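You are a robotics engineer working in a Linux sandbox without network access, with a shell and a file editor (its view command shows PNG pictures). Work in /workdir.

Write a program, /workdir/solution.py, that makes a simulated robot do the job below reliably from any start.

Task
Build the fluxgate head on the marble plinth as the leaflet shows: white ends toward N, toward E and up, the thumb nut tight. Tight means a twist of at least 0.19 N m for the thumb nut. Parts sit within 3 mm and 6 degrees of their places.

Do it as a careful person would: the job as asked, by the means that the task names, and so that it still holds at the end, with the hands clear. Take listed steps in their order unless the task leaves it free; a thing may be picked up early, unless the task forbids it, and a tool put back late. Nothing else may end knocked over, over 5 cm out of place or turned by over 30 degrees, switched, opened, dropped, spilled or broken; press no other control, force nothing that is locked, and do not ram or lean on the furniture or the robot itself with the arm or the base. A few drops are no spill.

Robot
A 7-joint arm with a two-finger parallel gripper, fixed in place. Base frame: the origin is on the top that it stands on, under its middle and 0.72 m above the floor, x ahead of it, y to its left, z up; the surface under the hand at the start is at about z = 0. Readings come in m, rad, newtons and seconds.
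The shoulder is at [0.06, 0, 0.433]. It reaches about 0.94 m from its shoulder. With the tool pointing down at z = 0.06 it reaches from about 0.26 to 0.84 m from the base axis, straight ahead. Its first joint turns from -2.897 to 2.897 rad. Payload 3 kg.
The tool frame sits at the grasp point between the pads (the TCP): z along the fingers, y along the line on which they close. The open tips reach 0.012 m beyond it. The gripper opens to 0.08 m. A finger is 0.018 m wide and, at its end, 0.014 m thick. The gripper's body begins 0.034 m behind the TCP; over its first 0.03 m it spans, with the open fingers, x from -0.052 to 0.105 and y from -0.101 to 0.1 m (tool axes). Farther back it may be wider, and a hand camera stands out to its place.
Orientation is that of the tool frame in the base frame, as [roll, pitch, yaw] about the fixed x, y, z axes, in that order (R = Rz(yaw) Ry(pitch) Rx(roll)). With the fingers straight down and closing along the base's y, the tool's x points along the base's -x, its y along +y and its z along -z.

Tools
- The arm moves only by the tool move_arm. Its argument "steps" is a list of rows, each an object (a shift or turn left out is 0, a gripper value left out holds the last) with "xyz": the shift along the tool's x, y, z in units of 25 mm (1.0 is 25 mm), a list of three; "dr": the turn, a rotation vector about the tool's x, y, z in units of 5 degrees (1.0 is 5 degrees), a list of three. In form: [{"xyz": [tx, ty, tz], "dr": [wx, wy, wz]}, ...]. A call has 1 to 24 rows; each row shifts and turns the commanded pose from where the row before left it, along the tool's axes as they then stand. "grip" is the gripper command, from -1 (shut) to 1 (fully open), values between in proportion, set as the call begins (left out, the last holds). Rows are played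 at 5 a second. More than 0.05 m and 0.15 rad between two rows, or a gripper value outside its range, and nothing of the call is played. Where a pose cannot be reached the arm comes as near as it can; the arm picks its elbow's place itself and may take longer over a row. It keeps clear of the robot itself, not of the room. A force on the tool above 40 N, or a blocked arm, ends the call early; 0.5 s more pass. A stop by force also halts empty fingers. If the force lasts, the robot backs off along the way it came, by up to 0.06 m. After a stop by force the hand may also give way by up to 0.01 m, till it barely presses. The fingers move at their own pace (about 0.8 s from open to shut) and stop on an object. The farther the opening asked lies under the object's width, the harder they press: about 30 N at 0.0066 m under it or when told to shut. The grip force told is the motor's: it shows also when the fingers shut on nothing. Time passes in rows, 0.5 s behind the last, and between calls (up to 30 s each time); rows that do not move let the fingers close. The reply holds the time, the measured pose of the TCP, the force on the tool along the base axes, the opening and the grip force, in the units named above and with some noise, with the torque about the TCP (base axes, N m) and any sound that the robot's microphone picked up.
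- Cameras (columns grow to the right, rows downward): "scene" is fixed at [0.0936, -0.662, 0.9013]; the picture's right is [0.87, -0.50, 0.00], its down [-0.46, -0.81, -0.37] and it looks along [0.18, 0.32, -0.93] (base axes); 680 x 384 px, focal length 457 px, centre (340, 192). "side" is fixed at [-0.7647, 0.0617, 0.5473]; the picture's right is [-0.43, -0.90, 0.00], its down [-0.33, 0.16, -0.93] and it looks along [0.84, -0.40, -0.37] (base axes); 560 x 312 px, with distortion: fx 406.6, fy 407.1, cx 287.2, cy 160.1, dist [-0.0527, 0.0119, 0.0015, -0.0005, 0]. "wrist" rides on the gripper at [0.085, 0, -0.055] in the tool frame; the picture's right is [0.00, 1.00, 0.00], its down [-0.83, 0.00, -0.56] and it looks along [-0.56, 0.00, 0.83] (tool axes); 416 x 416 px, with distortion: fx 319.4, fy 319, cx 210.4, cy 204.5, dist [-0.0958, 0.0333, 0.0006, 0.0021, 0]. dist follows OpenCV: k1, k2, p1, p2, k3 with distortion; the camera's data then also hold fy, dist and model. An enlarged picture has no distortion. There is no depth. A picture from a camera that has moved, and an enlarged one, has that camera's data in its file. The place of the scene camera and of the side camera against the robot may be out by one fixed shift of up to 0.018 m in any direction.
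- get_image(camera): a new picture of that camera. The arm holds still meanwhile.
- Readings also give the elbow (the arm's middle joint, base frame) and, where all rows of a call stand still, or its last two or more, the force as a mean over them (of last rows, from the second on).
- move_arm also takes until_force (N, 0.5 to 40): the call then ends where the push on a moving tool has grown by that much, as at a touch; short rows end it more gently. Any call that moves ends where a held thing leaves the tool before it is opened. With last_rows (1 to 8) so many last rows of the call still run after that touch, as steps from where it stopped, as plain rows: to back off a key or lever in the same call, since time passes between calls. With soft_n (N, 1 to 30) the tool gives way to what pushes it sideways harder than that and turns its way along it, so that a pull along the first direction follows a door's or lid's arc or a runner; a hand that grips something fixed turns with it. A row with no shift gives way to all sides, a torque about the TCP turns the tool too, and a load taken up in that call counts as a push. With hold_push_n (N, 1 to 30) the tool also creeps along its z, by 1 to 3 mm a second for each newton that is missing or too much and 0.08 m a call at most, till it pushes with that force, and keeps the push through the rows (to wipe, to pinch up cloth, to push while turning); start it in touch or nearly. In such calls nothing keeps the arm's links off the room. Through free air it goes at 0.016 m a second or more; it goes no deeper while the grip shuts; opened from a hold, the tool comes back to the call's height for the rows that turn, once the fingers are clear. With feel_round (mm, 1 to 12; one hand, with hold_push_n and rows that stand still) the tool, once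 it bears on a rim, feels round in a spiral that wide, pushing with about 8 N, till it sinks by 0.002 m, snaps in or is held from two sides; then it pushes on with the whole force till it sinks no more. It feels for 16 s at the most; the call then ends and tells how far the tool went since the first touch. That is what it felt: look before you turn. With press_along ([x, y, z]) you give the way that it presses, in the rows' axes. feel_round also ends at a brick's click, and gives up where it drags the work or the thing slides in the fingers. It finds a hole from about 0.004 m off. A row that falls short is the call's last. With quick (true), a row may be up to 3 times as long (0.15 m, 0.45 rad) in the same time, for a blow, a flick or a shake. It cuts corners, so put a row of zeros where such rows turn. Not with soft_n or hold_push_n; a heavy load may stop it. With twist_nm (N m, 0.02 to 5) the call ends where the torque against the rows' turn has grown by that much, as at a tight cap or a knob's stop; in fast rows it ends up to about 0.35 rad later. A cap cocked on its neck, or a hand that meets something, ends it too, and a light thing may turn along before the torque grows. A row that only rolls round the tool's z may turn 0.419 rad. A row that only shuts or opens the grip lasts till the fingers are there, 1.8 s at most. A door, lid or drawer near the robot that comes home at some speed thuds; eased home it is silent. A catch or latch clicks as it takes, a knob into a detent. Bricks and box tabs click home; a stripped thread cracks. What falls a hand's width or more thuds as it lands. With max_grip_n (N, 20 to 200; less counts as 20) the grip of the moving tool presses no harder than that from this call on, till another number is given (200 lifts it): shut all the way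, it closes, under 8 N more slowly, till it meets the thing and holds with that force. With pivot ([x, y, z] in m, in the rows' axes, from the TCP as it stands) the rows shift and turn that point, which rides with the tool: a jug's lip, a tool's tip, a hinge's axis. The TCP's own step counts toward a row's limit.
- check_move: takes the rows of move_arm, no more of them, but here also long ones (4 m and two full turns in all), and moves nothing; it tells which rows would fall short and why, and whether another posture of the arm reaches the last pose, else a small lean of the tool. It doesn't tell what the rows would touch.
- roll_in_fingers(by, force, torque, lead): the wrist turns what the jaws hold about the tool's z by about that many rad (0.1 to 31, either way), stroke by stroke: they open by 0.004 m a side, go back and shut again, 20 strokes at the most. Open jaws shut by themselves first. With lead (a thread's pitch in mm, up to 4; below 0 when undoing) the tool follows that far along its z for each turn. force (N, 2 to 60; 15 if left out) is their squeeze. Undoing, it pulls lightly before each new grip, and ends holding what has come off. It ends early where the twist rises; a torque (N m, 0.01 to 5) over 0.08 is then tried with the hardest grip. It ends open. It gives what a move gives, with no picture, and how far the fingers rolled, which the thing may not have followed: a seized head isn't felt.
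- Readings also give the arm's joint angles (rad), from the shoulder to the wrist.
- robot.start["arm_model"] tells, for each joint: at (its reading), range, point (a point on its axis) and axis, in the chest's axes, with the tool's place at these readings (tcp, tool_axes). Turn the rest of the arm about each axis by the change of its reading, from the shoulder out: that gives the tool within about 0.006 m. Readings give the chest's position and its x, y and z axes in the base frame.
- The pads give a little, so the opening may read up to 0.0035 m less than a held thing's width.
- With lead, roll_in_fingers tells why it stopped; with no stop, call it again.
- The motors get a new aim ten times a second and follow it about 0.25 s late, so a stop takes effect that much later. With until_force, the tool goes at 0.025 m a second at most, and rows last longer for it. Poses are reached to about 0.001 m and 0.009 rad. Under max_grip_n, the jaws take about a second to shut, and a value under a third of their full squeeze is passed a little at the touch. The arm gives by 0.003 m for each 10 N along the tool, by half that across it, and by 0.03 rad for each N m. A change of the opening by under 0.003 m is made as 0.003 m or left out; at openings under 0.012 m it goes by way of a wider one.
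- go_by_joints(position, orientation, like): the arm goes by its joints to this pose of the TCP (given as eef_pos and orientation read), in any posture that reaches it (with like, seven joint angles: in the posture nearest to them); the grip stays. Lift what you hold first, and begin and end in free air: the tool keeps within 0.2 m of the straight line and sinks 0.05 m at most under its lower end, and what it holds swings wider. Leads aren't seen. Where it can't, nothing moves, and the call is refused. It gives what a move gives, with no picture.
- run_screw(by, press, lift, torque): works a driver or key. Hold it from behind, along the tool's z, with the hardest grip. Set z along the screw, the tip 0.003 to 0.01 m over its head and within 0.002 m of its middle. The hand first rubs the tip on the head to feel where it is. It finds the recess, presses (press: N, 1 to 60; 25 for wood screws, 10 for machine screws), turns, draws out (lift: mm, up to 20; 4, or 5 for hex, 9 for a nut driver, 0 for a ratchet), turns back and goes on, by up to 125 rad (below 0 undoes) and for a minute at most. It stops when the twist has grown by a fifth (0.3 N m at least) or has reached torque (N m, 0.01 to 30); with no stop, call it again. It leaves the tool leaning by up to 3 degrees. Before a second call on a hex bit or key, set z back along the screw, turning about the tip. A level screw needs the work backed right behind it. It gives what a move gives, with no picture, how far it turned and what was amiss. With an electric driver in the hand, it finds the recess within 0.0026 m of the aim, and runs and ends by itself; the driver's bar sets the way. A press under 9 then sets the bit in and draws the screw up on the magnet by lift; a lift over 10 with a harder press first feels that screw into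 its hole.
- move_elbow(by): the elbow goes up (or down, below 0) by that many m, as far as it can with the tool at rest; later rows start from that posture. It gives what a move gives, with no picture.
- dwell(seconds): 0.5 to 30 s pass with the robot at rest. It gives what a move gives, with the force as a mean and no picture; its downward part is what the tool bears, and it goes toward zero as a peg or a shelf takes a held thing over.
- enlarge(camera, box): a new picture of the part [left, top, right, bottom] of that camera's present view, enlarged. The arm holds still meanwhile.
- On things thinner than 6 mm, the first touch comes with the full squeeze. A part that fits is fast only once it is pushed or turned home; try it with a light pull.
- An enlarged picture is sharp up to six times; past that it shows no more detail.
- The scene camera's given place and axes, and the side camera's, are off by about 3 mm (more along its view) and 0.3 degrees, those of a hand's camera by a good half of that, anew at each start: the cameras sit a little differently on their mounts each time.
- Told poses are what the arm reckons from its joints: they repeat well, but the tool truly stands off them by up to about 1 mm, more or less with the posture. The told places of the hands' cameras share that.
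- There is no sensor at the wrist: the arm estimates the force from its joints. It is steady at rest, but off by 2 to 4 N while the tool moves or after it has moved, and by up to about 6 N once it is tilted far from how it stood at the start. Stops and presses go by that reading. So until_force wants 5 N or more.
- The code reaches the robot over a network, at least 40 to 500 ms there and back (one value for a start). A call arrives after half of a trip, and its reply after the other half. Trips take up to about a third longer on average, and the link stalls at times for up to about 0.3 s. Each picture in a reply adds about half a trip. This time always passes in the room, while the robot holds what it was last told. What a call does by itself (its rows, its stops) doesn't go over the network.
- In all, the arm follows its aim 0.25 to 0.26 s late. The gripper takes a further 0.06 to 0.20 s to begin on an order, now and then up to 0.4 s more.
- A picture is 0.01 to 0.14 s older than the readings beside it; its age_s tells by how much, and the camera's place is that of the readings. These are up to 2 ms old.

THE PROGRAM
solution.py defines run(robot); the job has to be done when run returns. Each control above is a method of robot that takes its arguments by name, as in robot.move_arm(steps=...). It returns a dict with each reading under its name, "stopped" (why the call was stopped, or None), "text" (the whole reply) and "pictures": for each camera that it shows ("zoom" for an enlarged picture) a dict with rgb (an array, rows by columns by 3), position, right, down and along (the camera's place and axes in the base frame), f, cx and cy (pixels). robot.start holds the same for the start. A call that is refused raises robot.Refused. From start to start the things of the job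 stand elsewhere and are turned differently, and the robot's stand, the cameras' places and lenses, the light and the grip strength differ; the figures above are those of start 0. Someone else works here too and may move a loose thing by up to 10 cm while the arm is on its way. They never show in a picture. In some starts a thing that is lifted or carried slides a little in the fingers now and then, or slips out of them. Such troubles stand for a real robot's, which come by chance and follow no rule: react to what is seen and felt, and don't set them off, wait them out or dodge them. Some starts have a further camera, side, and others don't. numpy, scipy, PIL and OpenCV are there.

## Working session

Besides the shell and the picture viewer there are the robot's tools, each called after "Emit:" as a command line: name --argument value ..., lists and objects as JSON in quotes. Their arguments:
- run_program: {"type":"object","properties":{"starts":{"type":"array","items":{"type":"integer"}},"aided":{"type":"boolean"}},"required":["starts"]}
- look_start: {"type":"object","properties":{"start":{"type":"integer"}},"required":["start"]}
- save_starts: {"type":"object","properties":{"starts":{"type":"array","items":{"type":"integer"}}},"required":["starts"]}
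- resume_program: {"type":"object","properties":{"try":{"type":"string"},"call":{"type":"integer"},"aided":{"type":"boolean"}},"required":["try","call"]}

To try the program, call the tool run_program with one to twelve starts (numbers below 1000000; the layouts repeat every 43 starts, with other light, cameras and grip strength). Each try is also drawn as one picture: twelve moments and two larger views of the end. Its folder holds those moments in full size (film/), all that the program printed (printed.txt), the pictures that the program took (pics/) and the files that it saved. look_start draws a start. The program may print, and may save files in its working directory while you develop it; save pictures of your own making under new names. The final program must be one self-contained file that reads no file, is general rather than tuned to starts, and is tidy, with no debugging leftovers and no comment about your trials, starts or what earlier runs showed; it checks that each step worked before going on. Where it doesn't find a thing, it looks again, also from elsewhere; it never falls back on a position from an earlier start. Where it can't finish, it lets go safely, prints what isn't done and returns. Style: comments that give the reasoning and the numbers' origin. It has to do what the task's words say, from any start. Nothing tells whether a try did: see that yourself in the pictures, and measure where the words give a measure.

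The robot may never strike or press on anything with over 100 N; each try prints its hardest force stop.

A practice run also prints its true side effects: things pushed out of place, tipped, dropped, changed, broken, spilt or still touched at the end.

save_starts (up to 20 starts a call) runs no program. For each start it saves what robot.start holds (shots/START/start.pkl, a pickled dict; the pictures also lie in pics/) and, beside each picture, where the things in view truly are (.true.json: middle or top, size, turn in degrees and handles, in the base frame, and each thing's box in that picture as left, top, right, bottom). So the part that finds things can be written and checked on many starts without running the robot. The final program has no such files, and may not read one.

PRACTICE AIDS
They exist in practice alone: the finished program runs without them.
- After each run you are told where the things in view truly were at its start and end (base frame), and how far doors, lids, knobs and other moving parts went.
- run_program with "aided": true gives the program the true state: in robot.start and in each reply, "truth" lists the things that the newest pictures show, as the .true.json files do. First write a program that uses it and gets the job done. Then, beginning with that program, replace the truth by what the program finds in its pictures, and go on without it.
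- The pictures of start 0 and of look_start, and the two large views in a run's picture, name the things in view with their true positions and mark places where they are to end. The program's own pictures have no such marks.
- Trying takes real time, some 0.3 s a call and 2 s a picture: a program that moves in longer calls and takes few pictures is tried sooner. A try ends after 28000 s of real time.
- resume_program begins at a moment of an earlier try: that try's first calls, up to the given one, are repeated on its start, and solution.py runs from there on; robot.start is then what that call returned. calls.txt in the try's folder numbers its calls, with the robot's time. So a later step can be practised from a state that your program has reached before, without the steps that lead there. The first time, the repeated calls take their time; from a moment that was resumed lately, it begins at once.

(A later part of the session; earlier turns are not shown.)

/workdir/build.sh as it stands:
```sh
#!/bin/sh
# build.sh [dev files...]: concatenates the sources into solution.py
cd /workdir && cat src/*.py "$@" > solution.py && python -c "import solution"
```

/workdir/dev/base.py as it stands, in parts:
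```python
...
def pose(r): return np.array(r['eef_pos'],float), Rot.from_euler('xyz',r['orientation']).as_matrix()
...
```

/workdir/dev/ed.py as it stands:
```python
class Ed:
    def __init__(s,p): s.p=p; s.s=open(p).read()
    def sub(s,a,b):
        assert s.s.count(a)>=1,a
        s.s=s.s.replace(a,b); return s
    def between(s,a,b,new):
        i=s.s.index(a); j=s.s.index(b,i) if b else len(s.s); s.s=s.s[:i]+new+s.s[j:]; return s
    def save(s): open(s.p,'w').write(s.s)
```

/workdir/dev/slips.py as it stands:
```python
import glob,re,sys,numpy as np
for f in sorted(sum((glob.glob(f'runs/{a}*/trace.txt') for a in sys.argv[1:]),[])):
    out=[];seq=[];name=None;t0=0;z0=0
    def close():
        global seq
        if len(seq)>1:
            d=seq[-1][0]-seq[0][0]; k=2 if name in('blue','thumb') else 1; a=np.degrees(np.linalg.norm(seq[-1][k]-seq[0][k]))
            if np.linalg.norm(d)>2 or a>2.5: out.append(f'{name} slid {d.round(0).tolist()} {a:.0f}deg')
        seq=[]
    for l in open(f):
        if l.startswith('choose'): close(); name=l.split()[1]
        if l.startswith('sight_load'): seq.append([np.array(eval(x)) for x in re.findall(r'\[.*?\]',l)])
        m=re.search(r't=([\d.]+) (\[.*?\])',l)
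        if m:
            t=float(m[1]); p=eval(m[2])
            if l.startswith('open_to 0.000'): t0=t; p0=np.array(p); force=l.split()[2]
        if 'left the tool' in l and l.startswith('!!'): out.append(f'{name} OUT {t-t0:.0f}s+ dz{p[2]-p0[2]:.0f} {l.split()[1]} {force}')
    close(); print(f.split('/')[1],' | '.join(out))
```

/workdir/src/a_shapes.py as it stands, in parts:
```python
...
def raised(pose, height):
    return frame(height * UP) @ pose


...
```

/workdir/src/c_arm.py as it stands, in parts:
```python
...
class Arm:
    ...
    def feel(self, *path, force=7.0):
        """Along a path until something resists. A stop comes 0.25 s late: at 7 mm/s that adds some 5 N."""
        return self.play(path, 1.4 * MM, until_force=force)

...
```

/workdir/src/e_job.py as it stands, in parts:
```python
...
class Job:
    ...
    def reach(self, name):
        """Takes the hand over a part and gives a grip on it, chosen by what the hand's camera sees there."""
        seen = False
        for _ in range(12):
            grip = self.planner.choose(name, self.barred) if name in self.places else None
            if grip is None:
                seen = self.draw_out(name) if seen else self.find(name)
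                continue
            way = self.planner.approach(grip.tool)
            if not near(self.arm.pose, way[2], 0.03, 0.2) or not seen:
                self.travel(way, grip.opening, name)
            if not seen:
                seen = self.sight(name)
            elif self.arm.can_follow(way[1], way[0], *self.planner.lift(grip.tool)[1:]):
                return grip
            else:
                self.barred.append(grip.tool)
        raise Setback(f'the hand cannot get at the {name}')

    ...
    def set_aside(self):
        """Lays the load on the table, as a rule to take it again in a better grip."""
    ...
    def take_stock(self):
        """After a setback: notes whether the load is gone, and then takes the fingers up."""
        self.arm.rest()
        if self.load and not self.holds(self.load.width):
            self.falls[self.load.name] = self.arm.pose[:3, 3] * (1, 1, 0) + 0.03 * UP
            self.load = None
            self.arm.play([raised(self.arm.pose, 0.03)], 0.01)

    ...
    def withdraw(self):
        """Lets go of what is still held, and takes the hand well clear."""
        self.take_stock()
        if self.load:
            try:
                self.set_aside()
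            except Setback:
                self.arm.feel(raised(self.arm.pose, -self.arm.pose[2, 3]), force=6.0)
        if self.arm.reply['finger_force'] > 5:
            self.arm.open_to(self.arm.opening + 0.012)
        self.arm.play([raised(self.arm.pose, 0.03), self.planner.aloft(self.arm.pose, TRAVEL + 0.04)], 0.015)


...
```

Emit:
resume_program --try "021_start51" --call 475

```text
start 51: the program ran to its end; ended at 1000 s after 65 calls; force stops 1, the hardest at 40 N; side effects: none; picture: runs/029_start51/film.png
truly, at the start (base frame, m): marble plinth middle [0.204, 0.352, 0.05], turned -81.0 degrees; fluxgate sensor middle [0.336, 0.156, 0.008], turned -10.0 degrees; fluxgate sensor middle [0.287, 0.107, 0.008], turned -22.0 degrees; fluxgate sensor middle [0.296, 0.499, 0.043], turned 89.0 degrees; clamp strap middle [0.36, 0.565, 0.019], turned 163.0 degrees; thumb nut middle [0.251, 0.577, 0.007], turned 90.0 degrees; sensor block middle [0.296, 0.499, 0.01], turned 89.0 degrees; strap rest middle [0.362, 0.564, 0.007], turned 163.0 degrees
truly, at the end (base frame, m): marble plinth middle [0.201, 0.359, 0.05], turned -82.0 degrees; fluxgate sensor middle [0.201, 0.359, 0.052], turned 7.0 degrees; fluxgate sensor middle [0.201, 0.359, 0.069], turned -82.0 degrees; fluxgate sensor middle [0.239, 0.33, 0.082], turned 72.0 degrees; clamp strap middle [0.362, 0.559, 0.019], turned 174.0 degrees; thumb nut middle [0.163, 0.388, 0.098], turned 13.0 degrees; leaflet middle [-0.014, 0.537, 0.133], turned 68.0 degrees; sensor block middle [0.296, 0.499, 0.01], turned 89.0 degrees; strap rest middle [0.362, 0.563, 0.007], turned 163.0 degrees
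examine === thumb nut True real 800s
examine === thumb nut True real 839s
draw_out === thumb nut True real 839s
Not done: thumb nut.
real 921s
```

```bash
cd /workdir; ls runs/021_start51; grep -v -E "fit#|^candid|^spot" runs/029_start51/trace.txt | grep -v "^swing.*w=0.0[78]" | cut -c1-180 | head -40; echo; n=$(grep -n "^set_aside" runs/026_start44/trace.txt | tail -1| cut -d: -f1);  grep -E "^match|^choose|sight_load" runs/026_start44/trace.txt | cut -c1-120; tail -n 22 runs/026_start44/trace.txt | cut -c1-170; python -c "
from PIL import Image
a=Image.open('runs/021_start51/film.png'); w,h=a.size; a.crop((0,int(h*.59),w,h)).save('pics/v.png')"
```

```text
calls.txt
film.png
printed.txt
solution.py
trace.txt
open_to 0.080 f=0.1 t=876.5 [470.3, -88.2, 340.5] yaw 167.8 tilt 0.3 F=[-1.4, 2.7, 1.2] w=0.0797 
match thumb nut [79.9, 449.6, 0.7] yaw -9.0 tilt 2.2
examine === thumb nut True real 800s
find === thumb nut True real 800s
choose thumb nut NONE
open_to 0.000 f=24.1 t=900.5 [137.1, 449.1, 160.5] yaw 5.5 tilt 0.2 F=[-2.7, 1.9, 2.2] w=0.0 
swing dq 0.07 q [1.5, 0.3, 0.1, 2.5, 0.6, 0.3, -2.0] t=902.4 [85.4, 446.2, 160.2] yaw -15.0 tilt 12.1 F=[-1.9, 2.1, 3.1] w=0.0 
swing dq 0.07 q [1.5, 0.5, 0.1, 2.5, 0.9, 0.2, -2.2] t=903.6 [86.0, 446.4, 105.1] yaw -15.0 tilt 12.1 F=[-4.0, 1.8, 2.1] w=0.0 
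play err [-0.4, -0.2, -0.7] t=907.1 [70.3, 449.8, 34.1] yaw -15.0 tilt 12.0 F=[-1.3, 1.1, 3.9] w=0.0 
play err [0.2, 0.4, 4.2] t=909.9 [70.9, 450.4, 27.0] yaw -15.0 tilt 12.0 F=[-3.8, 1.6, 3.1] w=0.0 stopped in row 9: the force on the tool changed by as much as was asked; the comma
play err [-1.7, 0.0, -0.1] t=913.7 [113.5, 468.8, 26.9] yaw -15.0 tilt 12.1 F=[-7.1, 3.7, 11.2] w=0.0 
play err [0.4, -0.9, -2.4] t=916.0 [129.0, 463.7, 97.8] yaw -15.0 tilt 12.1 F=[-1.8, 1.5, 0.0] w=0.0 
open_to 0.080 f=0.0 t=918.2 [129.2, 464.0, 97.7] yaw -15.0 tilt 12.1 F=[-3.4, 1.3, 1.5] w=0.08 
play err [-0.3, -0.3, -0.1] t=919.6 [128.9, 463.7, 159.9] yaw -15.0 tilt 12.0 F=[-2.7, 1.2, 0.1] w=0.08 
match thumb nut [117.9, 466.1, 0.5] yaw -2.7 tilt 1.8
examine === thumb nut True real 839s
draw_out === thumb nut True real 839s
choose thumb nut cost 0.0 [118.2, 466.2, 15.5] yaw 0.0 tilt 0.0 x -0 o 0.04
can_follow True
open_to 0.040 f=0.1 t=949.1 [118.0, 466.6, 90.8] yaw 0.1 tilt 0.0 F=[-1.5, 2.0, 1.9] w=0.04 
play err [0.1, 0.2, -0.5] t=951.7 [118.3, 466.4, 41.0] yaw 0.1 tilt 0.0 F=[-0.6, 1.8, 1.5] w=0.04 
match thumb nut [118.9, 466.4, 0.4] yaw -2.3 tilt 1.8
play err [0.2, 0.3, 0.2] t=954.2 [119.3, 466.8, 37.7] yaw 0.1 tilt 0.0 F=[-0.7, 1.2, 2.0] w=0.04 
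play err [-0.0, -0.6, -0.1] t=956.6 [119.1, 465.9, 15.4] yaw -0.4 tilt 0.0 F=[-1.8, 1.6, 2.2] w=0.04 
open_to 0.000 f=35.0 t=958.3 [119.1, 465.9, 15.4] yaw -0.4 tilt 0.0 F=[-1.7, 1.2, 2.2] w=0.025 
play err [-0.0, -0.2, 0.1] t=959.7 [119.1, 466.3, 35.6] yaw 0.1 tilt 0.1 F=[-1.1, 2.3, -0.5] w=0.025 
play err [-0.2, 0.2, -0.3] t=961.4 [118.9, 466.7, 90.2] yaw 0.1 tilt 0.0 F=[-2.5, 3.8, -1.2] w=0.025 
sight_load held [0.2, 0.24, 15.21] x [-1.0, -0.0, -0.002] z [0.002, -0.013, -1.0]
pick === thumb nut  real 864s
play err [0.0, -0.8, 0.1] t=966.8 [118.9, 465.9, 160.1] yaw 0.1 tilt 0.0 F=[-1.2, 3.8, 0.5] w=0.025 
swing dq 0.04 q [1.3, 0.2, 0.0, 2.7, -0.0, 0.2, -1.7] t=968.0 [163.9, 380.4, 168.9] yaw -5.4 tilt 0.5 F=[-0.9, 4.9, 1.1] w=0.025 
sight_load held [-0.47, -0.08, 15.23] x [-1.0, -0.001, -0.009] z [0.009, -0.008, -1.0]
play err [0.2, 0.8, -0.4] t=972.5 [165.3, 380.9, 121.8] yaw -5.8 tilt 1.0 F=[-1.8, 1.0, 3.1] w=0.025 
sight_load held [0.08, 0.15, 15.21] x [-1.0, -0.001, -0.004] z [0.004, -0.005, -1.0]
play err [0.5, -0.5, -0.2] t=975.2 [165.6, 380.0, 117.7] yaw -5.8 tilt 0.7 F=[-0.9, 0.4, 0.7] w=0.025 
play err [-0.2, 0.1, 4.6] t=977.9 [164.9, 380.6, 107.5] yaw -5.8 tilt 0.4 F=[-0.5, 1.8, 2.5] w=0.0246 stopped in row 10: the force on the tool changed by as much as was asked; the 
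lower === True h 0.6
play err [-0.3, -0.3, -0.3] t=981.8 [164.6, 380.3, 107.2] yaw -91.5 tilt 0.3 F=[-3.8, 1.5, 7.4] w=0.0246 
play err [0.0, 0.0, -5.0] t=983.1 [164.6, 380.3, 107.2] yaw -91.3 tilt 0.2 F=[-2.9, 2.1, 3.1] w=0.0246 stopped in row 3: the force on the tool changed by as much as was asked; the 
thread === True

match thumb nut [813.7, 85.5, 12.9] yaw 178.4 tilt 1.5
choose thumb nut cost 38.4 [813.5, 85.4, 15.6] yaw -30.0 tilt 35.0 x 0 o 0.04
match thumb nut [813.9, 86.2, 12.9] yaw 176.2 tilt 1.5
sight_load held [-1.22, -0.82, 2.44] x [-0.813, -0.033, -0.582] z [-0.582, 0.013, 0.813]
match thumb nut [788.0, 106.7, 12.9] yaw -175.2 tilt 1.3
choose thumb nut cost 42.7 [787.9, 106.5, 14.3] yaw -15.0 tilt 12.0 x 0 o 0.04
match thumb nut [788.6, 106.8, 13.0] yaw -176.2 tilt 1.3
sight_load held [-0.6, -0.62, 1.81] x [-0.977, -0.007, -0.213] z [-0.213, 0.011, 0.977]
match thumb nut [500.2, 179.9, 13.3] yaw 175.4 tilt 1.6
choose thumb nut cost 36.4 [499.9, 179.9, 15.8] yaw -15.0 tilt 45.0 x 0 o 0.04
match thumb nut [500.5, 180.1, 13.0] yaw -0.7 tilt 0.0
choose thumb nut cost 36.8 [500.5, 180.1, 15.8] yaw -15.0 tilt 45.0 x 0 o 0.04
match thumb nut [500.3, 180.4, 13.0] yaw -0.7 tilt 0.0
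sight_load held [-2.76, -0.53, 1.89] x [-0.683, 0.056, -0.728] z [-0.73, -0.008, 0.684]
match thumb nut [502.5, 213.7, 0.2] yaw -3.8 tilt 2.0
choose thumb nut cost 0.0 [502.8, 213.6, 15.2] yaw -60.0 tilt 0.0 x -0 o 0.04
match thumb nut [502.8, 213.2, 0.0] yaw -0.5 tilt 0.0
choose thumb nut cost 0.0 [502.8, 213.2, 15.0] yaw -60.0 tilt 0.0 x -0 o 0.04
match thumb nut [503.2, 213.5, 0.2] yaw -1.1 tilt 0.0
sight_load held [0.42, -0.2, 15.05] x [-1.0, 0.015, -0.012] z [0.012, -0.003, -1.0]
sight_load held [0.41, -0.3, 15.13] x [-1.0, 0.015, -0.011] z [0.011, -0.005, -1.0]
sight_load held [0.79, 0.06, 14.94] x [-1.0, 0.015, -0.005] z [0.005, -0.005, -1.0]
sight_load held [0.83, -0.2, 14.87] x [-1.0, 0.015, -0.003] z [0.003, -0.001, -1.0]
   fit#217 thumb nut share 0.55 [675.6, 107.4, 169.1] yaw 4.8 tilt 4.1 d [1.5, 0.2, -1.6]
sight_load held [0.79, 0.06, 14.94] x [-1.0, 0.015, -0.005] z [0.005, -0.005, -1.0]
   fit#218 plinth share 0.86 [641.6, 69.4, -0.1] yaw -175.3 tilt 0.0 d [-1.3, -1.4, -0.1]
play err [0.0, 1.0, -0.6] t=913.6 [673.6, 107.2, 121.5] yaw -176.0 tilt 0.6 F=[-1.0, 1.1, 0.1] w=0.0249 
   fit#219 thumb nut share 0.98 [672.6, 106.9, 106.6] yaw 4.8 tilt 0.4 d [-0.0, -0.3, 0.1]
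   fit#220 thumb nut share 0.54 [674.2, 107.0, 122.1] yaw 4.8 tilt 4.8 d [1.5, 0.1, -1.6]
sight_load held [0.83, -0.2, 14.87] x [-1.0, 0.015, -0.003] z [0.003, -0.001, -1.0]
   fit#221 plinth share 0.81 [641.6, 69.5, -0.3] yaw -175.3 tilt 0.0 d [0.0, 0.0, -0.3]
play err [-0.2, -0.1, 0.0] t=916.4 [673.3, 106.3, 117.8] yaw -176.3 tilt 0.1 F=[-0.5, 1.3, 0.3] w=0.0249 
play err [-0.5, -0.3, 4.7] t=919.0 [673.0, 106.1, 107.5] yaw -176.4 tilt 0.1 F=[-1.1, 1.4, 1.5] w=0.0249 stopped in row 10: the force on the tool changed by as much as wa
lower === True h 0.7
play err [0.3, 0.1, -0.1] t=922.9 [673.3, 106.2, 107.4] yaw 97.7 tilt 0.2 F=[-1.7, 1.8, 3.8] w=0.0249 
play err [0.0, 0.0, -5.0] t=924.4 [673.3, 106.2, 107.4] yaw 97.8 tilt 0.2 F=[-0.7, 1.9, 0.8] w=0.0249 stopped in row 4: the force on the tool changed by as much as was as
thread === True
seat ===   real 469s
install === thumb nut  real 469s
play err [0.9, 0.5, -2.6] t=929.9 [674.2, 106.7, 157.4] yaw 97.9 tilt 0.1 F=[-0.4, 1.0, 1.4] w=0.0 stopped in row 3: the held thing left the tool; the commanded pose is n
!! set_aside: the hand did not get through: stopped in row 3: the held thing left the tool; the commanded pose is now the measured one
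play err [0.4, 0.1, 116.6] t=937.5 [674.6, 106.8, 116.6] yaw 97.9 tilt 0.2 F=[-1.3, 1.1, 1.5] w=0.0 stopped in row 7: the force on the tool changed by as much as was aske
open_to 0.012 f=0.0 t=939.1 [674.6, 106.8, 116.6] yaw 97.9 tilt 0.2 F=[-0.7, 1.1, 1.1] w=0.0119 
play err [-0.2, -0.4, -0.4] t=941.2 [674.4, 106.4, 199.6] yaw 97.8 tilt 0.1 F=[1.2, 1.5, 0.5] w=0.0119 
Not done: thumb nut.
```

View /workdir/pics/v.png

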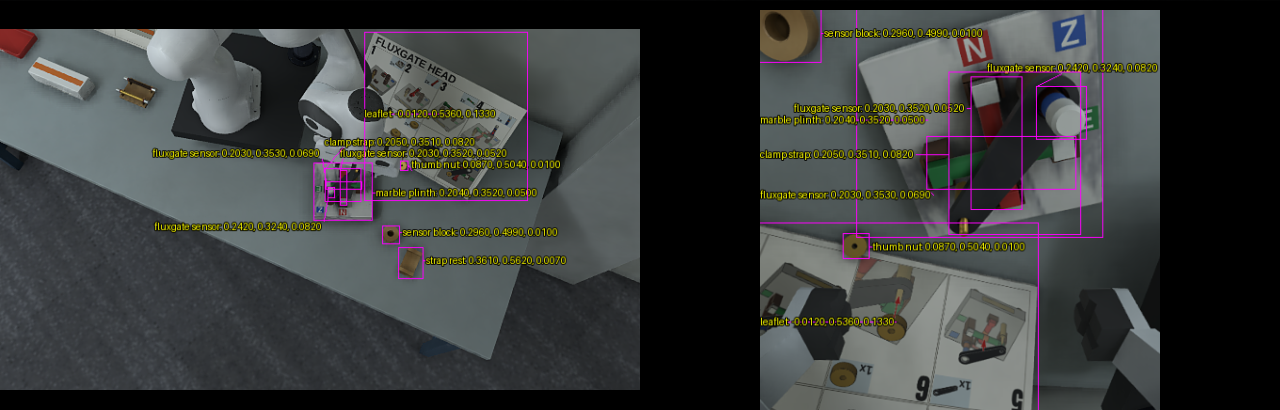

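```bash
cd /workdir; cat > /tmp/e4.py <<'E'
import sys; sys.path.insert(0,'dev')
from ed import Ed
e=Ed('src/e_job.py')
e.sub('''        if self.load:
            try:
                self.set_aside()
            except Setback:
                self.arm.feel(raised(self.arm.pose, -self.arm.pose[2, 3]), force=6.0)
''','''        if self.load:
            with suppress(Setback):
                self.set_aside()
            self.take_stock()
        if self.load:       # it is set down on whatever is under it
            self.arm.feel(raised(self.arm.pose, -self.arm.pose[2, 3]), force=6.0)
''')
e.sub("        for _ in range(12):\n            try:\n                if not self.load","        for _ in range(16):\n            try:\n                if not self.load")
e.save()
E
python /tmp/e4.py; ./build.sh dev/hooks.py; rm -rf /tmp/src_030; cp -r src /tmp/src_030
```

```text
(no output)
```

Emit:
run_program --starts '[86,87,88,89,90,91,92,93,94,95,96,99]'

```text
start 86: the program ran to its end; ended at 453 s after 192 calls; force stops 0; side effects: none; picture: runs/030_start86/film.png
truly, at the start (base frame, m): marble plinth middle [0.201, -0.457, 0.05], turned -46.0 degrees; fluxgate sensor middle [0.073, -0.234, 0.008], turned 84.0 degrees; fluxgate sensor middle [0.283, -0.294, 0.008], turned 44.0 degrees; fluxgate sensor middle [0.381, -0.425, 0.043], turned -34.0 degrees; clamp strap middle [0.404, -0.504, 0.019], turned 27.0 degrees; thumb nut middle [0.163, -0.201, 0.007], turned 93.0 degrees; sensor block middle [0.381, -0.425, 0.01], turned -34.0 degrees; strap rest middle [0.402, -0.505, 0.007], turned 27.0 degrees
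truly, at the end (base frame, m): marble plinth middle [0.201, -0.457, 0.05], turned -47.0 degrees; fluxgate sensor middle [0.202, -0.457, 0.052], turned 43.0 degrees; fluxgate sensor middle [0.201, -0.456, 0.069], turned -47.0 degrees; fluxgate sensor middle [0.249, -0.458, 0.082], turned -51.0 degrees; clamp strap middle [0.203, -0.457, 0.082], turned -1.0 degrees; thumb nut middle [0.153, -0.455, 0.093], turned -12.0 degrees; sensor block middle [0.381, -0.425, 0.01], turned -34.0 degrees; strap rest middle [0.402, -0.505, 0.007], turned 27.0 degrees; leaflet middle [0.496, -0.236, 0.133], turned -66.0 degrees
The head is built and the thumb nut is tight.
real 731s

start 87: the program ran to its end; ended at 650 s after 250 calls; force stops 0; side effects: none; picture: runs/030_start87/film.png
truly, at the start (base frame, m): marble plinth middle [0.643, 0.069, 0.05], turned -176.0 degrees; fluxgate sensor middle [0.602, 0.222, 0.008], turned -54.0 degrees; fluxgate sensor middle [0.503, 0.055, 0.008], turned -103.0 degrees; fluxgate sensor middle [0.682, 0.271, 0.043], turned 3.0 degrees; clamp strap middle [0.793, 0.248, 0.019], turned 56.0 degrees; thumb nut middle [0.807, 0.12, 0.007], turned -94.0 degrees; leaflet middle [0.651, 0.465, 0.133], turned 3.0 degrees; sensor block middle [0.682, 0.271, 0.01], turned 3.0 degrees; strap rest middle [0.791, 0.246, 0.007], turned 56.0 degrees
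truly, at the end (base frame, m): marble plinth middle [0.642, 0.07, 0.05], turned -175.0 degrees; fluxgate sensor middle [0.642, 0.07, 0.052], turned -85.0 degrees; fluxgate sensor middle [0.643, 0.07, 0.069], turned -175.0 degrees; fluxgate sensor middle [0.612, 0.033, 0.082], turned -22.0 degrees; clamp strap middle [0.64, 0.069, 0.082], turned -131.0 degrees; thumb nut middle [0.673, 0.107, 0.093], turned -96.0 degrees; sensor block middle [0.682, 0.271, 0.01], turned 3.0 degrees; strap rest middle [0.791, 0.246, 0.007], turned 56.0 degrees; leaflet middle [0.651, 0.465, 0.133], turned 3.0 degrees
Once more: the hand did not get through: stopped in row 5: the held thing left the tool; the commanded pose is now the m
examine === red sensor True real 181s
Once more: the hand did not get through: stopped in row 5: the held thing left the tool; the commanded pose is now the m
examine === thumb nut True real 572s
The head is built and the thumb nut is tight.
real 1020s

start 88: the program ran to its end; ended at 454 s after 191 calls; force stops 0; side effects: none; picture: runs/030_start88/film.png
truly, at the start (base frame, m): marble plinth middle [0.215, -0.353, 0.05], turned -123.0 degrees; fluxgate sensor middle [0.034, -0.207, 0.008], turned -33.0 degrees; fluxgate sensor middle [0.116, -0.442, 0.008], turned 153.0 degrees; fluxgate sensor middle [0.374, -0.436, 0.043], turned -36.0 degrees; clamp strap middle [0.464, -0.459, 0.019], turned 29.0 degrees; thumb nut middle [0.4, -0.316, 0.007], turned -133.0 degrees
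truly, at the end (base frame, m): marble plinth middle [0.215, -0.353, 0.05], turned -123.0 degrees; fluxgate sensor middle [0.215, -0.353, 0.052], turned -33.0 degrees; fluxgate sensor middle [0.215, -0.353, 0.069], turned -123.0 degrees; fluxgate sensor middle [0.226, -0.4, 0.082], turned -56.0 degrees; clamp strap middle [0.216, -0.355, 0.082], turned -78.0 degrees; thumb nut middle [0.205, -0.305, 0.093], turned -118.0 degrees; leaflet middle [0.376, -0.114, 0.133], turned -44.0 degrees; sensor block middle [0.374, -0.436, 0.01], turned -36.0 degrees; strap rest middle [0.462, -0.46, 0.007], turned 29.0 degrees
The head is built and the thumb nut is tight.
real 763s

start 89: the program ran to its end; ended at 4523 s after 1902 calls; force stops 0; side effects: none; picture: runs/030_start89/film.png
truly, at the start (base frame, m): marble plinth middle [0.585, -0.056, 0.05], turned -18.0 degrees; fluxgate sensor middle [0.498, 0.151, 0.008], turned 52.0 degrees; fluxgate sensor middle [0.339, 0.108, 0.008], turned -60.0 degrees; fluxgate sensor middle [0.768, 0.178, 0.043], turned -6.0 degrees; clamp strap middle [0.894, 0.077, 0.019], turned 108.0 degrees; thumb nut middle [0.632, 0.126, 0.007], turned 68.0 degrees
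truly, at the end (base frame, m): marble plinth middle [0.585, -0.056, 0.05], turned -18.0 degrees; fluxgate sensor middle [0.585, -0.056, 0.052], turned 72.0 degrees; fluxgate sensor middle [0.585, -0.056, 0.069], turned -18.0 degrees; fluxgate sensor middle [0.628, -0.034, 0.082], turned -22.0 degrees; clamp strap middle [0.952, 0.081, 0.014], turned 152.0 degrees; thumb nut middle [0.632, 0.126, 0.007], turned 68.0 degrees
al 3114s
examine === clamp strap False real 3152s
Once more: the clamp strap is nowhere to be seen.
examine === clamp strap False real 3249s
examine === clamp strap False real 3297s
examine === clamp strap False real 3346s
examine === clamp strap False real 3391s
examine === clamp strap False real 3445s
examine === clamp strap False real 3480s
examine === clamp strap False real 3536s
examine === clamp strap False real 3589s
examine === clamp strap False real 3628s
examine === clamp strap False real 3670s
Once more: the clamp strap is nowhere to be seen.
examine === clamp strap False real 3767s
examine === clamp strap False real 3826s
examine === clamp strap False real 3880s
examine === clamp strap False real 3931s
examine === clamp strap False real 3966s
examine === clamp strap False real 4023s
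examine === clamp strap False real 4078s
examine === clamp strap False real 4126s
Once more: the clamp strap is nowhere to be seen.
examine === clamp strap False real 4230s
examine === clamp strap False real 4289s
examine === clamp strap False real 4350s
examine === clamp strap False real 4398s
examine === clamp strap False real 4434s
examine === clamp strap False real 4484s
examine === clamp strap False real 4534s
examine === clamp strap False real 4575s
Once more: the clamp strap is nowhere to be seen.
examine === clamp strap False real 4676s
examine === clamp strap False real 4733s
examine === clamp strap False real 4779s
examine === clamp strap False real 4827s
examine === clamp strap False real 4859s
examine === clamp strap False real 4913s
examine === clamp strap False real 4969s
examine === clamp strap False real 5010s
Once more: the clamp strap is nowhere to be seen.
examine === clamp strap False real 5094s
examine === clamp strap False real 5141s
examine === clamp strap False real 5198s
examine === clamp strap False real 5256s
examine === clamp strap False real 5287s
examine === clamp strap False real 5344s
examine === clamp strap False real 5397s
examine === clamp strap False real 5442s
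Once more: the clamp strap is nowhere to be seen.
examine === clamp strap False real 5536s
examine === clamp strap False real 5592s
examine === clamp strap False real 5640s
examine === clamp strap False real 5684s
examine === clamp strap False real 5734s
examine === clamp strap False real 5777s
examine === clamp strap False real 5804s
Once more: the clamp strap is nowhere to be seen.
Stopped: the clamp strap could not be put in.
Not done: clamp strap, thumb nut.
real 5829s

start 90: the program ran to its end; ended at 1391 s after 589 calls; force stops 0; side effects: none; picture: runs/030_start90/film.png
truly, at the start (base frame, m): marble plinth middle [0.284, -0.299, 0.05], turned 137.0 degrees; fluxgate sensor middle [0.213, -0.122, 0.008], turned -168.0 degrees; fluxgate sensor middle [0.093, -0.215, 0.008], turned 101.0 degrees; fluxgate sensor middle [0.383, -0.387, 0.043], turned -75.0 degrees; clamp strap middle [0.496, -0.26, 0.019], turned 65.0 degrees; thumb nut middle [0.301, -0.137, 0.007], turned -94.0 degrees; leaflet middle [0.475, -0.009, 0.133], turned -36.0 degrees; strap rest middle [0.495, -0.262, 0.007], turned 65.0 degrees
truly, at the end (base frame, m): marble plinth middle [0.284, -0.299, 0.05], turned 137.0 degrees; fluxgate sensor middle [0.284, -0.299, 0.052], turned -133.0 degrees; fluxgate sensor middle [0.284, -0.299, 0.069], turned 137.0 degrees; fluxgate sensor middle [0.236, -0.301, 0.082], turned -55.0 degrees; clamp strap middle [0.512, -0.277, 0.01], turned -51.0 degrees; thumb nut middle [0.301, -0.137, 0.007], turned -94.0 degrees; strap rest middle [0.501, -0.264, 0.007], turned 61.0 degrees; sensor block middle [0.382, -0.388, 0.01], turned -75.0 degrees; leaflet middle [0.475, -0.009, 0.133], turned -36.0 degrees
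Once more: the hand did not get through: stopped in row 1: the held thing left the tool; the commanded pose is now the m
examine === green sensor True real 277s
Once more: the hand did not get through: stopped in row 2: the held thing left the tool; the commanded pose is now the m
examine === blue sensor True real 405s
Once more: the hand did not get through: stopped in row 3: the held thing left the tool; the commanded pose is now the m
examine === clamp strap True real 586s
Once more: the fingers met something on the way to the clamp strap.
examine === clamp strap True real 680s
Once more: the fingers met something on the way to the clamp strap.
examine === clamp strap True real 772s
Once more: the fingers met something on the way to the clamp strap.
examine === clamp strap True real 864s
Once more: the clamp strap has moved.
examine === clamp strap True real 959s
Once more: the fingers met something on the way to the clamp strap.
examine === clamp strap True real 1053s
Once more: the fingers met something on the way to the clamp strap.
examine === clamp strap True real 1145s
Once more: the fingers met something on the way to the clamp strap.
examine === clamp strap True real 1237s
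Once more: the fingers met something on the way to the clamp strap.
examine === clamp strap True real 1314s
Once more: the fingers met something on the way to the clamp strap.
examine === clamp strap True real 1388s
Once more: the fingers met something on the way to the clamp strap.
examine === clamp strap True real 1463s
Once more: the fingers met something on the way to the clamp strap.
examine === clamp strap True real 1536s
Once more: the fingers met something on the way to the clamp strap.
examine === clamp strap True real 1607s
Once more: the fingers met something on the way to the clamp strap.
examine === clamp strap True real 1691s
Once more: the fingers met something on the way to the clamp strap.
examine === clamp strap True real 1782s
Once more: the clamp strap has moved.
Stopped: the clamp strap could not be put in.
Not done: clamp strap, thumb nut.
real 1817s

start 91: the program ran to its end; ended at 471 s after 200 calls; force stops 0; side effects: none; picture: runs/030_start91/film.png
truly, at the start (base frame, m): marble plinth middle [0.438, 0.507, 0.05], turned 151.0 degrees; fluxgate sensor middle [0.264, 0.394, 0.008], turned 142.0 degrees; fluxgate sensor middle [0.139, 0.475, 0.008], turned 166.0 degrees; fluxgate sensor middle [0.269, 0.567, 0.043], turned 39.0 degrees; clamp strap middle [0.414, 0.739, 0.019], turned 111.0 degrees; thumb nut middle [0.293, 0.465, 0.007], turned 0.0 degrees; sensor block middle [0.269, 0.567, 0.01], turned 39.0 degrees; leaflet middle [0.032, 0.634, 0.133], turned 35.0 degrees
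truly, at the end (base frame, m): marble plinth middle [0.438, 0.506, 0.05], turned 150.0 degrees; fluxgate sensor middle [0.438, 0.506, 0.052], turned -120.0 degrees; fluxgate sensor middle [0.438, 0.506, 0.069], turned 150.0 degrees; fluxgate sensor middle [0.392, 0.494, 0.082], turned 24.0 degrees; clamp strap middle [0.437, 0.506, 0.082], turned -165.0 degrees; thumb nut middle [0.485, 0.519, 0.093], turned -27.0 degrees; sensor block middle [0.269, 0.566, 0.01], turned 39.0 degrees; strap rest middle [0.414, 0.737, 0.007], turned 111.0 degrees
The head is built and the thumb nut is tight.
real 731s

start 92: the program ran to its end; ended at 447 s after 189 calls; force stops 0; side effects: none; picture: runs/030_start92/film.png
truly, at the start (base frame, m): marble plinth middle [0.467, -0.044, 0.05], turned 1.0 degrees; fluxgate sensor middle [0.33, -0.184, 0.008], turned 151.0 degrees; fluxgate sensor middle [0.275, -0.03, 0.008], turned 43.0 degrees; fluxgate sensor middle [0.603, 0.097, 0.043], turned 7.0 degrees; clamp strap middle [0.659, -0.16, 0.019], turned 67.0 degrees; thumb nut middle [0.586, 0.029, 0.007], turned -36.0 degrees
truly, at the end (base frame, m): marble plinth middle [0.467, -0.044, 0.05], turned 1.0 degrees; fluxgate sensor middle [0.467, -0.045, 0.052], turned 91.0 degrees; fluxgate sensor middle [0.466, -0.045, 0.069], turned 1.0 degrees; fluxgate sensor middle [0.5, -0.01, 0.082], turned -6.0 degrees; clamp strap middle [0.468, -0.043, 0.082], turned 46.0 degrees; thumb nut middle [0.433, -0.079, 0.093], turned -65.0 degrees; sensor block middle [0.603, 0.097, 0.01], turned 7.0 degrees; strap rest middle [0.658, -0.162, 0.007], turned 67.0 degrees; leaflet middle [0.485, 0.246, 0.133], turned -1.0 degrees
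The head is built and the thumb nut is tight.
real 791s

start 93: the program ran to its end; ended at 619 s after 270 calls; force stops 0; side effects: none; picture: runs/030_start93/film.png
truly, at the start (base frame, m): marble plinth middle [0.349, -0.37, 0.05], turned -177.0 degrees; fluxgate sensor middle [0.3, -0.211, 0.008], turned 174.0 degrees; fluxgate sensor middle [0.192, -0.349, 0.008], turned -150.0 degrees; fluxgate sensor middle [0.54, -0.217, 0.043], turned 1.0 degrees; clamp strap middle [0.638, -0.267, 0.019], turned 100.0 degrees; thumb nut middle [0.229, -0.141, 0.007], turned -179.0 degrees; leaflet middle [0.408, 0.028, 0.133], turned -16.0 degrees; sensor block middle [0.54, -0.217, 0.01], turned 1.0 degrees
truly, at the end (base frame, m): marble plinth middle [0.349, -0.37, 0.05], turned -176.0 degrees; fluxgate sensor middle [0.348, -0.37, 0.052], turned -86.0 degrees; fluxgate sensor middle [0.349, -0.37, 0.069], turned -176.0 degrees; fluxgate sensor middle [0.317, -0.406, 0.082], turned -25.0 degrees; clamp strap middle [0.347, -0.372, 0.082], turned -131.0 degrees; thumb nut middle [0.381, -0.334, 0.093], turned 154.0 degrees; sensor block middle [0.54, -0.217, 0.01], turned 1.0 degrees; strap rest middle [0.638, -0.269, 0.007], turned 100.0 degrees; leaflet middle [0.408, 0.028, 0.133], turned -16.0 degrees
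Once more: the red sensor has moved.
examine === red sensor True real 192s
Once more: the red sensor does not sit square in the fingers.
set_aside ===   real 248s
set_aside ===   real 591s
The head is built and the thumb nut is tight.
real 1024s

start 94: the program ran to its end; ended at 754 s after 259 calls; force stops 0; side effects: none; picture: runs/030_start94/film.png
truly, at the start (base frame, m): marble plinth middle [0.204, 0.352, 0.05], turned -81.0 degrees; fluxgate sensor middle [0.336, 0.156, 0.008], turned -10.0 degrees; fluxgate sensor middle [0.287, 0.107, 0.008], turned -22.0 degrees; fluxgate sensor middle [0.296, 0.499, 0.043], turned 89.0 degrees; clamp strap middle [0.36, 0.565, 0.019], turned 163.0 degrees; thumb nut middle [0.251, 0.577, 0.007], turned 90.0 degrees; sensor block middle [0.296, 0.499, 0.01], turned 89.0 degrees; strap rest middle [0.362, 0.564, 0.007], turned 163.0 degrees; leaflet middle [-0.012, 0.536, 0.133], turned 68.0 degrees
truly, at the end (base frame, m): marble plinth middle [0.204, 0.352, 0.05], turned -80.0 degrees; fluxgate sensor middle [0.204, 0.353, 0.052], turned 10.0 degrees; fluxgate sensor middle [0.203, 0.352, 0.069], turned -80.0 degrees; fluxgate sensor middle [0.243, 0.324, 0.082], turned 90.0 degrees; clamp strap middle [0.204, 0.35, 0.082], turned -36.0 degrees; thumb nut middle [0.164, 0.38, 0.093], turned 91.0 degrees; leaflet middle [-0.012, 0.536, 0.133], turned 68.0 degrees; sensor block middle [0.296, 0.499, 0.01], turned 89.0 degrees; strap rest middle [0.362, 0.564, 0.007], turned 163.0 degrees
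Once more: the hand did not get through: stopped in row 3: the held thing left the tool; the commanded pose is now the m
examine === red sensor True real 135s
Once more: the hand did not get through: stopped in row 3: the held thing left the tool; the commanded pose is now the m
examine === red sensor True real 211s
The head is built and the thumb nut is tight.
real 1289s

start 95: the program ran to its end; ended at 725 s after 280 calls; force stops 0; side effects: none; picture: runs/030_start95/film.png
truly, at the start (base frame, m): marble plinth middle [0.27, -0.275, 0.05], turned -123.0 degrees; fluxgate sensor middle [0.131, -0.178, 0.008], turned -36.0 degrees; fluxgate sensor middle [0.011, -0.238, 0.008], turned -125.0 degrees; fluxgate sensor middle [0.461, -0.321, 0.043], turned -39.0 degrees; clamp strap middle [0.374, -0.491, 0.019], turned 44.0 degrees; thumb nut middle [0.248, -0.11, 0.007], turned 87.0 degrees; strap rest middle [0.372, -0.492, 0.007], turned 44.0 degrees; sensor block middle [0.461, -0.321, 0.01], turned -39.0 degrees
truly, at the end (base frame, m): marble plinth middle [0.27, -0.275, 0.05], turned -123.0 degrees; fluxgate sensor middle [0.27, -0.274, 0.052], turned -33.0 degrees; fluxgate sensor middle [0.27, -0.275, 0.069], turned -123.0 degrees; fluxgate sensor middle [0.28, -0.321, 0.082], turned -59.0 degrees; clamp strap middle [0.27, -0.277, 0.082], turned -78.0 degrees; thumb nut middle [0.26, -0.227, 0.093], turned -72.0 degrees; leaflet middle [0.477, -0.106, 0.133], turned -41.0 degrees; sensor block middle [0.461, -0.321, 0.01], turned -39.0 degrees; strap rest middle [0.372, -0.492, 0.007], turned 44.0 degrees
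set_aside ===   real 161s
Once more: the arm did not get there: the held thing left the tool; the commanded pose is now the measured one.
examine === red sensor True real 243s
set_aside ===   real 570s
The head is built and the thumb nut is tight.
real 1225s

start 96: the program ran to its end; ended at 700 s after 221 calls; force stops 0; side effects: none; picture: runs/030_start96/film.png
truly, at the start (base frame, m): marble plinth middle [0.29, -0.297, 0.05], turned -46.0 degrees; fluxgate sensor middle [0.201, -0.098, 0.008], turned -162.0 degrees; fluxgate sensor middle [0.141, -0.254, 0.008], turned -123.0 degrees; fluxgate sensor middle [0.459, -0.299, 0.043], turned -16.0 degrees; clamp strap middle [0.572, -0.33, 0.019], turned 46.0 degrees; thumb nut middle [0.407, -0.395, 0.007], turned 94.0 degrees
truly, at the end (base frame, m): marble plinth middle [0.29, -0.296, 0.05], turned -46.0 degrees; fluxgate sensor middle [0.29, -0.296, 0.052], turned 44.0 degrees; fluxgate sensor middle [0.29, -0.296, 0.069], turned -46.0 degrees; fluxgate sensor middle [0.338, -0.297, 0.082], turned -32.0 degrees; clamp strap middle [0.292, -0.297, 0.082], turned -1.0 degrees; thumb nut middle [0.242, -0.295, 0.093], turned 102.0 degrees; sensor block middle [0.459, -0.299, 0.01], turned -16.0 degrees; leaflet middle [0.452, -0.04, 0.133], turned -33.0 degrees; strap rest middle [0.571, -0.331, 0.007], turned 47.0 degrees
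set_aside ===   real 187s
The head is built and the thumb nut is tight.
real 1242s

start 99: the program ran to its end; ended at 749 s after 237 calls; force stops 0; side effects: none; picture: runs/030_start99/film.png
truly, at the start (base frame, m): marble plinth middle [0.224, -0.444, 0.05], turned 88.0 degrees; fluxgate sensor middle [0.391, -0.333, 0.008], turned 116.0 degrees; fluxgate sensor middle [0.041, -0.333, 0.008], turned -98.0 degrees; fluxgate sensor middle [0.352, -0.538, 0.043], turned -45.0 degrees; clamp strap middle [0.483, -0.55, 0.019], turned 13.0 degrees; thumb nut middle [0.388, -0.625, 0.007], turned -74.0 degrees; sensor block middle [0.352, -0.538, 0.01], turned -45.0 degrees
truly, at the end (base frame, m): marble plinth middle [0.224, -0.443, 0.05], turned 88.0 degrees; fluxgate sensor middle [0.224, -0.443, 0.052], turned 178.0 degrees; fluxgate sensor middle [0.224, -0.444, 0.069], turned 89.0 degrees; fluxgate sensor middle [0.191, -0.408, 0.082], turned -60.0 degrees; clamp strap middle [0.223, -0.441, 0.082], turned 133.0 degrees; thumb nut middle [0.257, -0.478, 0.093], turned -82.0 degrees; sensor block middle [0.352, -0.538, 0.01], turned -45.0 degrees; strap rest middle [0.481, -0.55, 0.007], turned 13.0 degrees; leaflet middle [0.45, -0.168, 0.133], turned -55.0 degrees
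Once more: the hand did not get through: stopped in row 5: the held thing left the tool; the commanded pose is now the m
examine === green sensor True real 244s
The head is built and the thumb nut is tight.
real 1292s
```

```bash
cd /workdir; python dev/slips.py 030; ls -la runs/030_start89/fits.pkl runs/030_start90/fits.pkl; n=$(grep -n "^install === blue" runs/030_start89/trace.txt | cut -d: -f1); tail -n +$n runs/030_start89/trace.txt | grep -v -E "fit#|^candid|^spot|^play err.*w=0.0[78]|^open_to 0.080" | cut -c1-190 | head -64
```

```text
030_start86 
030_start87 red OUT 4s+ dz75 pick: f=42.5 | thumb OUT 4s+ dz76 pick: f=43.0
030_start88 
030_start89 
030_start90 green OUT 2s+ dz19 pick: f=24.7 | blue OUT 2s+ dz35 pick: f=24.9 | clamp OUT 6s+ dz133 seat: f=25.2
030_start91 
030_start92 
030_start93 clamp slid [3.0, -0.0, 0.0] 0deg
030_start94 red OUT 6s+ dz146 seat: f=21.1 | red OUT 6s+ dz146 seat: f=20.8
030_start95 red OUT 6s+ dz147 swing: f=22.1 | clamp slid [-2.0, 0.0, 0.0] 0deg
030_start96 
030_start99 green OUT 3s+ dz74 pick: f=20.2
-rw-r--r-- 1 agent agent 215911284 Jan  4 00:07 runs/030_start89/fits.pkl
-rw-r--r-- 1 agent agent  58363056 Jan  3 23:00 runs/030_start90/fits.pkl
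install === blue sensor  real 255s
choose clamp strap cost 9.8 [883.8, 112.7, 29.8] yaw -30.0 tilt 35.0 x 44 o 0.074
swing dq 0.01 q [0.2, 1.0, -0.0, 1.3, -0.9, 0.5, -1.7] t=198.2 [846.3, 134.4, 159.8] yaw -30.1 tilt 34.8 F=[-0.7, -1.4, 0.9] w=0.0208 
swing dq 0.01 q [0.2, 1.2, -0.0, 1.2, -1.0, 0.5, -1.6] t=199.6 [846.3, 134.2, 91.0] yaw -30.0 tilt 35.1 F=[-0.2, -0.4, 0.5] w=0.0208 
match clamp strap [895.0, 73.5, 14.1] yaw 107.9 tilt 0.0
choose clamp strap cost 9.8 [881.4, 115.4, 29.9] yaw -27.1 tilt 35.0 x 44 o 0.074
can_follow True
open_to 0.074 f=0.1 t=209.0 [846.3, 134.3, 91.0] yaw -30.0 tilt 35.1 F=[-0.1, -0.4, 0.6] w=0.0742 
match clamp strap [894.9, 73.7, 14.2] yaw 107.9 tilt 0.0
open_to 0.000 f=28.7 t=219.5 [880.9, 115.6, 30.4] yaw -27.1 tilt 35.0 F=[-0.9, 1.4, 0.4] w=0.0 
open_to 0.074 f=0.0 t=221.7 [880.9, 115.7, 30.3] yaw -27.1 tilt 35.0 F=[-1.0, 1.3, 0.6] w=0.0742 
!! pick: the fingers did not close on the clamp strap
Once more: the fingers did not close on the clamp strap.
swing dq 0.04 q [-1.5, -0.3, 0.0, 2.6, 0.0, 0.8, -0.0] t=230.8 [87.6, -418.9, 340.0] yaw 93.5 tilt 0.3 F=[-0.5, -0.9, 2.1] w=0.0742 
swing dq 0.00 q [0.1, 1.1, -0.0, 1.0, 0.0, 1.0, 0.0] t=239.7 [832.3, 67.3, 159.3] yaw -175.2 tilt 0.0 F=[0.3, 0.6, 2.2] w=0.0799 
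swing dq 0.04 q [0.2, 1.1, -0.0, 1.0, 0.0, 1.0, 1.8] t=244.8 [828.5, 101.7, 159.7] yaw 84.7 tilt 0.2 F=[-0.3, 1.7, 2.8] w=0.0799 
swing dq 0.00 q [0.0, 1.1, -0.0, 1.0, 0.0, 1.0, -1.8] t=252.4 [834.9, 28.3, 159.8] yaw -75.3 tilt 0.0 F=[-0.4, 0.7, 1.3] w=0.0799 
match clamp strap None
examine === clamp strap False real 372s
swing dq 0.01 q [-0.1, 0.3, -0.0, 2.4, 0.0, 0.4, 0.0] t=283.5 [541.4, -50.8, 174.7] yaw 173.7 tilt 0.1 F=[-0.6, -1.1, 1.3] w=0.0799 
swing dq 0.04 q [0.0, 0.4, -0.0, 2.3, 0.0, 0.5, 1.8] t=288.7 [598.5, -14.7, 175.2] yaw 73.7 tilt 0.1 F=[1.4, -0.5, 1.9] w=0.0799 
swing dq 0.05 q [-0.2, 0.4, 0.0, 2.3, -0.0, 0.5, -1.8] t=296.3 [586.7, -100.5, 174.9] yaw -86.2 tilt 0.2 F=[0.0, 1.8, 3.0] w=0.0799 
match clamp strap None
examine === clamp strap False real 411s
swing dq 0.02 q [-0.1, -0.4, 0.0, 2.7, 0.0, 1.0, 0.0] t=308.1 [388.2, -34.4, 321.1] yaw 173.6 tilt 14.8 F=[1.8, 0.8, 2.0] w=0.0799 
swing dq 0.00 q [-0.4, 0.6, 0.0, 2.0, 0.0, 0.6, -0.0] t=315.8 [624.6, -222.4, 160.5] yaw 158.4 tilt 0.2 F=[0.3, 2.4, 2.2] w=0.0799 
swing dq 0.04 q [-0.3, 0.7, -0.0, 1.8, 0.0, 0.7, 1.8] t=320.9 [689.1, -202.4, 159.8] yaw 58.2 tilt 0.3 F=[-0.5, -0.4, 1.4] w=0.0799 
swing dq 0.03 q [-0.5, 0.7, 0.0, 1.8, -0.0, 0.7, -1.8] t=328.5 [654.9, -282.7, 160.2] yaw -101.6 tilt 0.1 F=[0.5, 0.7, 1.4] w=0.0799 
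match clamp strap None
examine === clamp strap False real 450s
swing dq 0.02 q [-0.1, 0.4, -0.0, 1.8, 0.0, 1.2, -0.0] t=340.8 [636.6, -60.3, 321.4] yaw 173.9 tilt 14.7 F=[1.3, -1.3, 0.8] w=0.0799 
swing dq 0.03 q [-0.3, 1.1, -0.0, 1.0, 0.0, 1.0, -0.0] t=349.1 [803.0, -220.2, 160.3] yaw 163.5 tilt 0.1 F=[0.0, 2.0, 1.6] w=0.0799 
swing dq 0.05 q [-0.2, 1.1, -0.0, 1.0, 0.0, 1.0, 1.8] t=354.2 [813.0, -184.1, 159.9] yaw 63.5 tilt 0.2 F=[0.2, -0.4, 1.7] w=0.0799 
swing dq 0.03 q [-0.4, 1.1, 0.0, 1.0, -0.0, 1.0, -1.8] t=361.8 [790.9, -258.4, 159.8] yaw -96.5 tilt 0.0 F=[0.8, 1.0, 3.0] w=0.0799 
match clamp strap None
examine === clamp strap False real 501s
swing dq 0.04 q [-0.7, -0.8, 0.8, 2.9, 0.9, 1.1, 1.0] t=374.4 [370.0, 40.2, 321.4] yaw 83.9 tilt 15.1 F=[-0.1, 0.6, 0.8] w=0.0799 
swing dq 0.01 q [0.1, 0.4, 0.0, 2.4, 0.0, 0.4, -0.0] t=382.7 [553.0, 28.8, 160.0] yaw -176.5 tilt 0.2 F=[-1.0, 0.0, 1.9] w=0.0799 
swing dq 0.01 q [0.1, 0.5, -0.0, 2.2, 0.0, 0.5, 1.8] t=387.9 [603.6, 73.3, 159.4] yaw 83.3 tilt 0.0 F=[-0.7, -0.1, 1.0] w=0.0799 
swing dq 0.05 q [-0.1, 0.5, 0.0, 2.2, -0.0, 0.4, -1.8] t=395.6 [605.2, -13.1, 159.7] yaw -76.8 tilt 0.1 F=[0.1, 1.3, 2.3] w=0.0799 
match clamp strap None
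examine === clamp strap False real 541s
swing dq 0.02 q [-0.6, -0.3, -0.0, 2.7, -0.0, 1.0, 0.0] t=407.5 [327.7, -193.8, 321.0] yaw 143.6 tilt 15.1 F=[0.9, -0.5, 1.4] w=0.0799 
swing dq 0.02 q [-0.6, 0.9, -0.0, 1.5, 0.0, 0.8, -0.0] t=415.5 [628.8, -434.0, 160.2] yaw 142.6 tilt 0.2 F=[-1.2, 0.4, 1.8] w=0.0799 
swing dq 0.04 q [-0.6, 1.1, -0.0, 1.1, 0.0, 1.0, 1.8] t=420.6 [696.1, -432.1, 159.9] yaw 42.3 tilt 0.2 F=[-1.1, -0.6, 2.2] w=0.0799 
swing dq 0.01 q [-0.7, 1.1, 0.0, 1.1, -0.0, 1.0, -1.8] t=428.1 [641.3, -499.9, 159.6] yaw -117.5 tilt 0.0 F=[-1.3, 1.1, 2.0] w=0.0799 
match clamp strap None
examine === clamp strap False real 579s
swing dq 0.03 q [-0.6, 0.4, -0.0, 1.8, 0.0, 1.2, -0.0] t=437.6 [529.8, -341.1, 321.9] yaw 144.0 tilt 15.0 F=[0.8, -0.9, 1.9] w=0.0799 
swing dq 0.04 q [-0.6, 1.1, -0.0, 1.0, 0.0, 1.0, -0.0] t=444.1 [676.3, -470.7, 159.9] yaw 142.5 tilt 0.1 F=[0.5, 1.6, 1.3] w=0.0799 
swing dq 0.05 q [-0.6, 1.1, -0.0, 1.0, 0.0, 1.0, 1.8] t=449.2 [696.4, -442.8, 160.4] yaw 42.7 tilt 0.1 F=[2.5, 0.8, 2.5] w=0.0799 
swing dq 0.04 q [-0.7, 1.1, 0.0, 1.0, -0.0, 1.0, -1.8] t=456.7 [652.8, -499.1, 159.9] yaw -117.4 tilt 0.1 F=[0.9, -1.7, 1.4] w=0.0799 
match clamp strap None
examine === clamp strap False real 611s
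swing dq 0.05 q [-1.3, -0.8, 0.8, 2.9, 1.0, 1.1, 1.0] t=465.9 [348.4, -120.5, 321.5] yaw 54.0 tilt 15.0 F=[-0.8, -1.0, 1.7] w=0.0799 
swing dq 0.01 q [0.3, -0.3, -0.0, 2.7, -0.0, 1.0, 0.0] t=472.7 [372.1, 108.0, 321.6] yaw -161.3 tilt 15.2 F=[1.5, 1.2, 0.5] w=0.0799 
swing dq 0.01 q [0.3, 0.4, 0.0, 1.8, -0.0, 1.2, 0.0] t=477.6 [608.9, 188.6, 321.4] yaw -161.4 tilt 15.2 F=[0.5, 1.2, 2.4] w=0.0799 
!! swing: the arm did not get there: it found no way there; nothing moved
!! find: the clamp strap is nowhere to be seen
Once more: the clamp strap is nowhere to be seen.
swing dq 0.03 q [-1.5, -0.2, 0.0, 2.6, 0.0, 0.8, -0.0] t=488.3 [88.0, -419.1, 339.7] yaw 93.7 tilt 0.1 F=[0.8, -0.3, -0.4] w=0.0799 
swing dq 0.01 q [0.1, 1.1, 0.0, 1.0, -0.0, 1.0, 0.0] t=496.6 [831.9, 68.3, 159.9] yaw -175.3 tilt 0.1 F=[-1.5, 2.1, 0.3] w=0.0799 
swing dq 0.02 q [0.1, 1.1, -0.0, 1.0, 0.0, 1.0, 1.8] t=501.7 [828.8, 102.5, 160.2] yaw 84.6 tilt 0.1 F=[-0.2, -0.8, 1.4] w=0.0799 
swing dq 0.02 q [0.0, 1.1, -0.0, 1.0, 0.0, 1.0, -1.8] t=509.3 [834.8, 28.2, 160.1] yaw -75.3 tilt 0.1 F=[2.0, 0.0, 2.0] w=0.0799 
```

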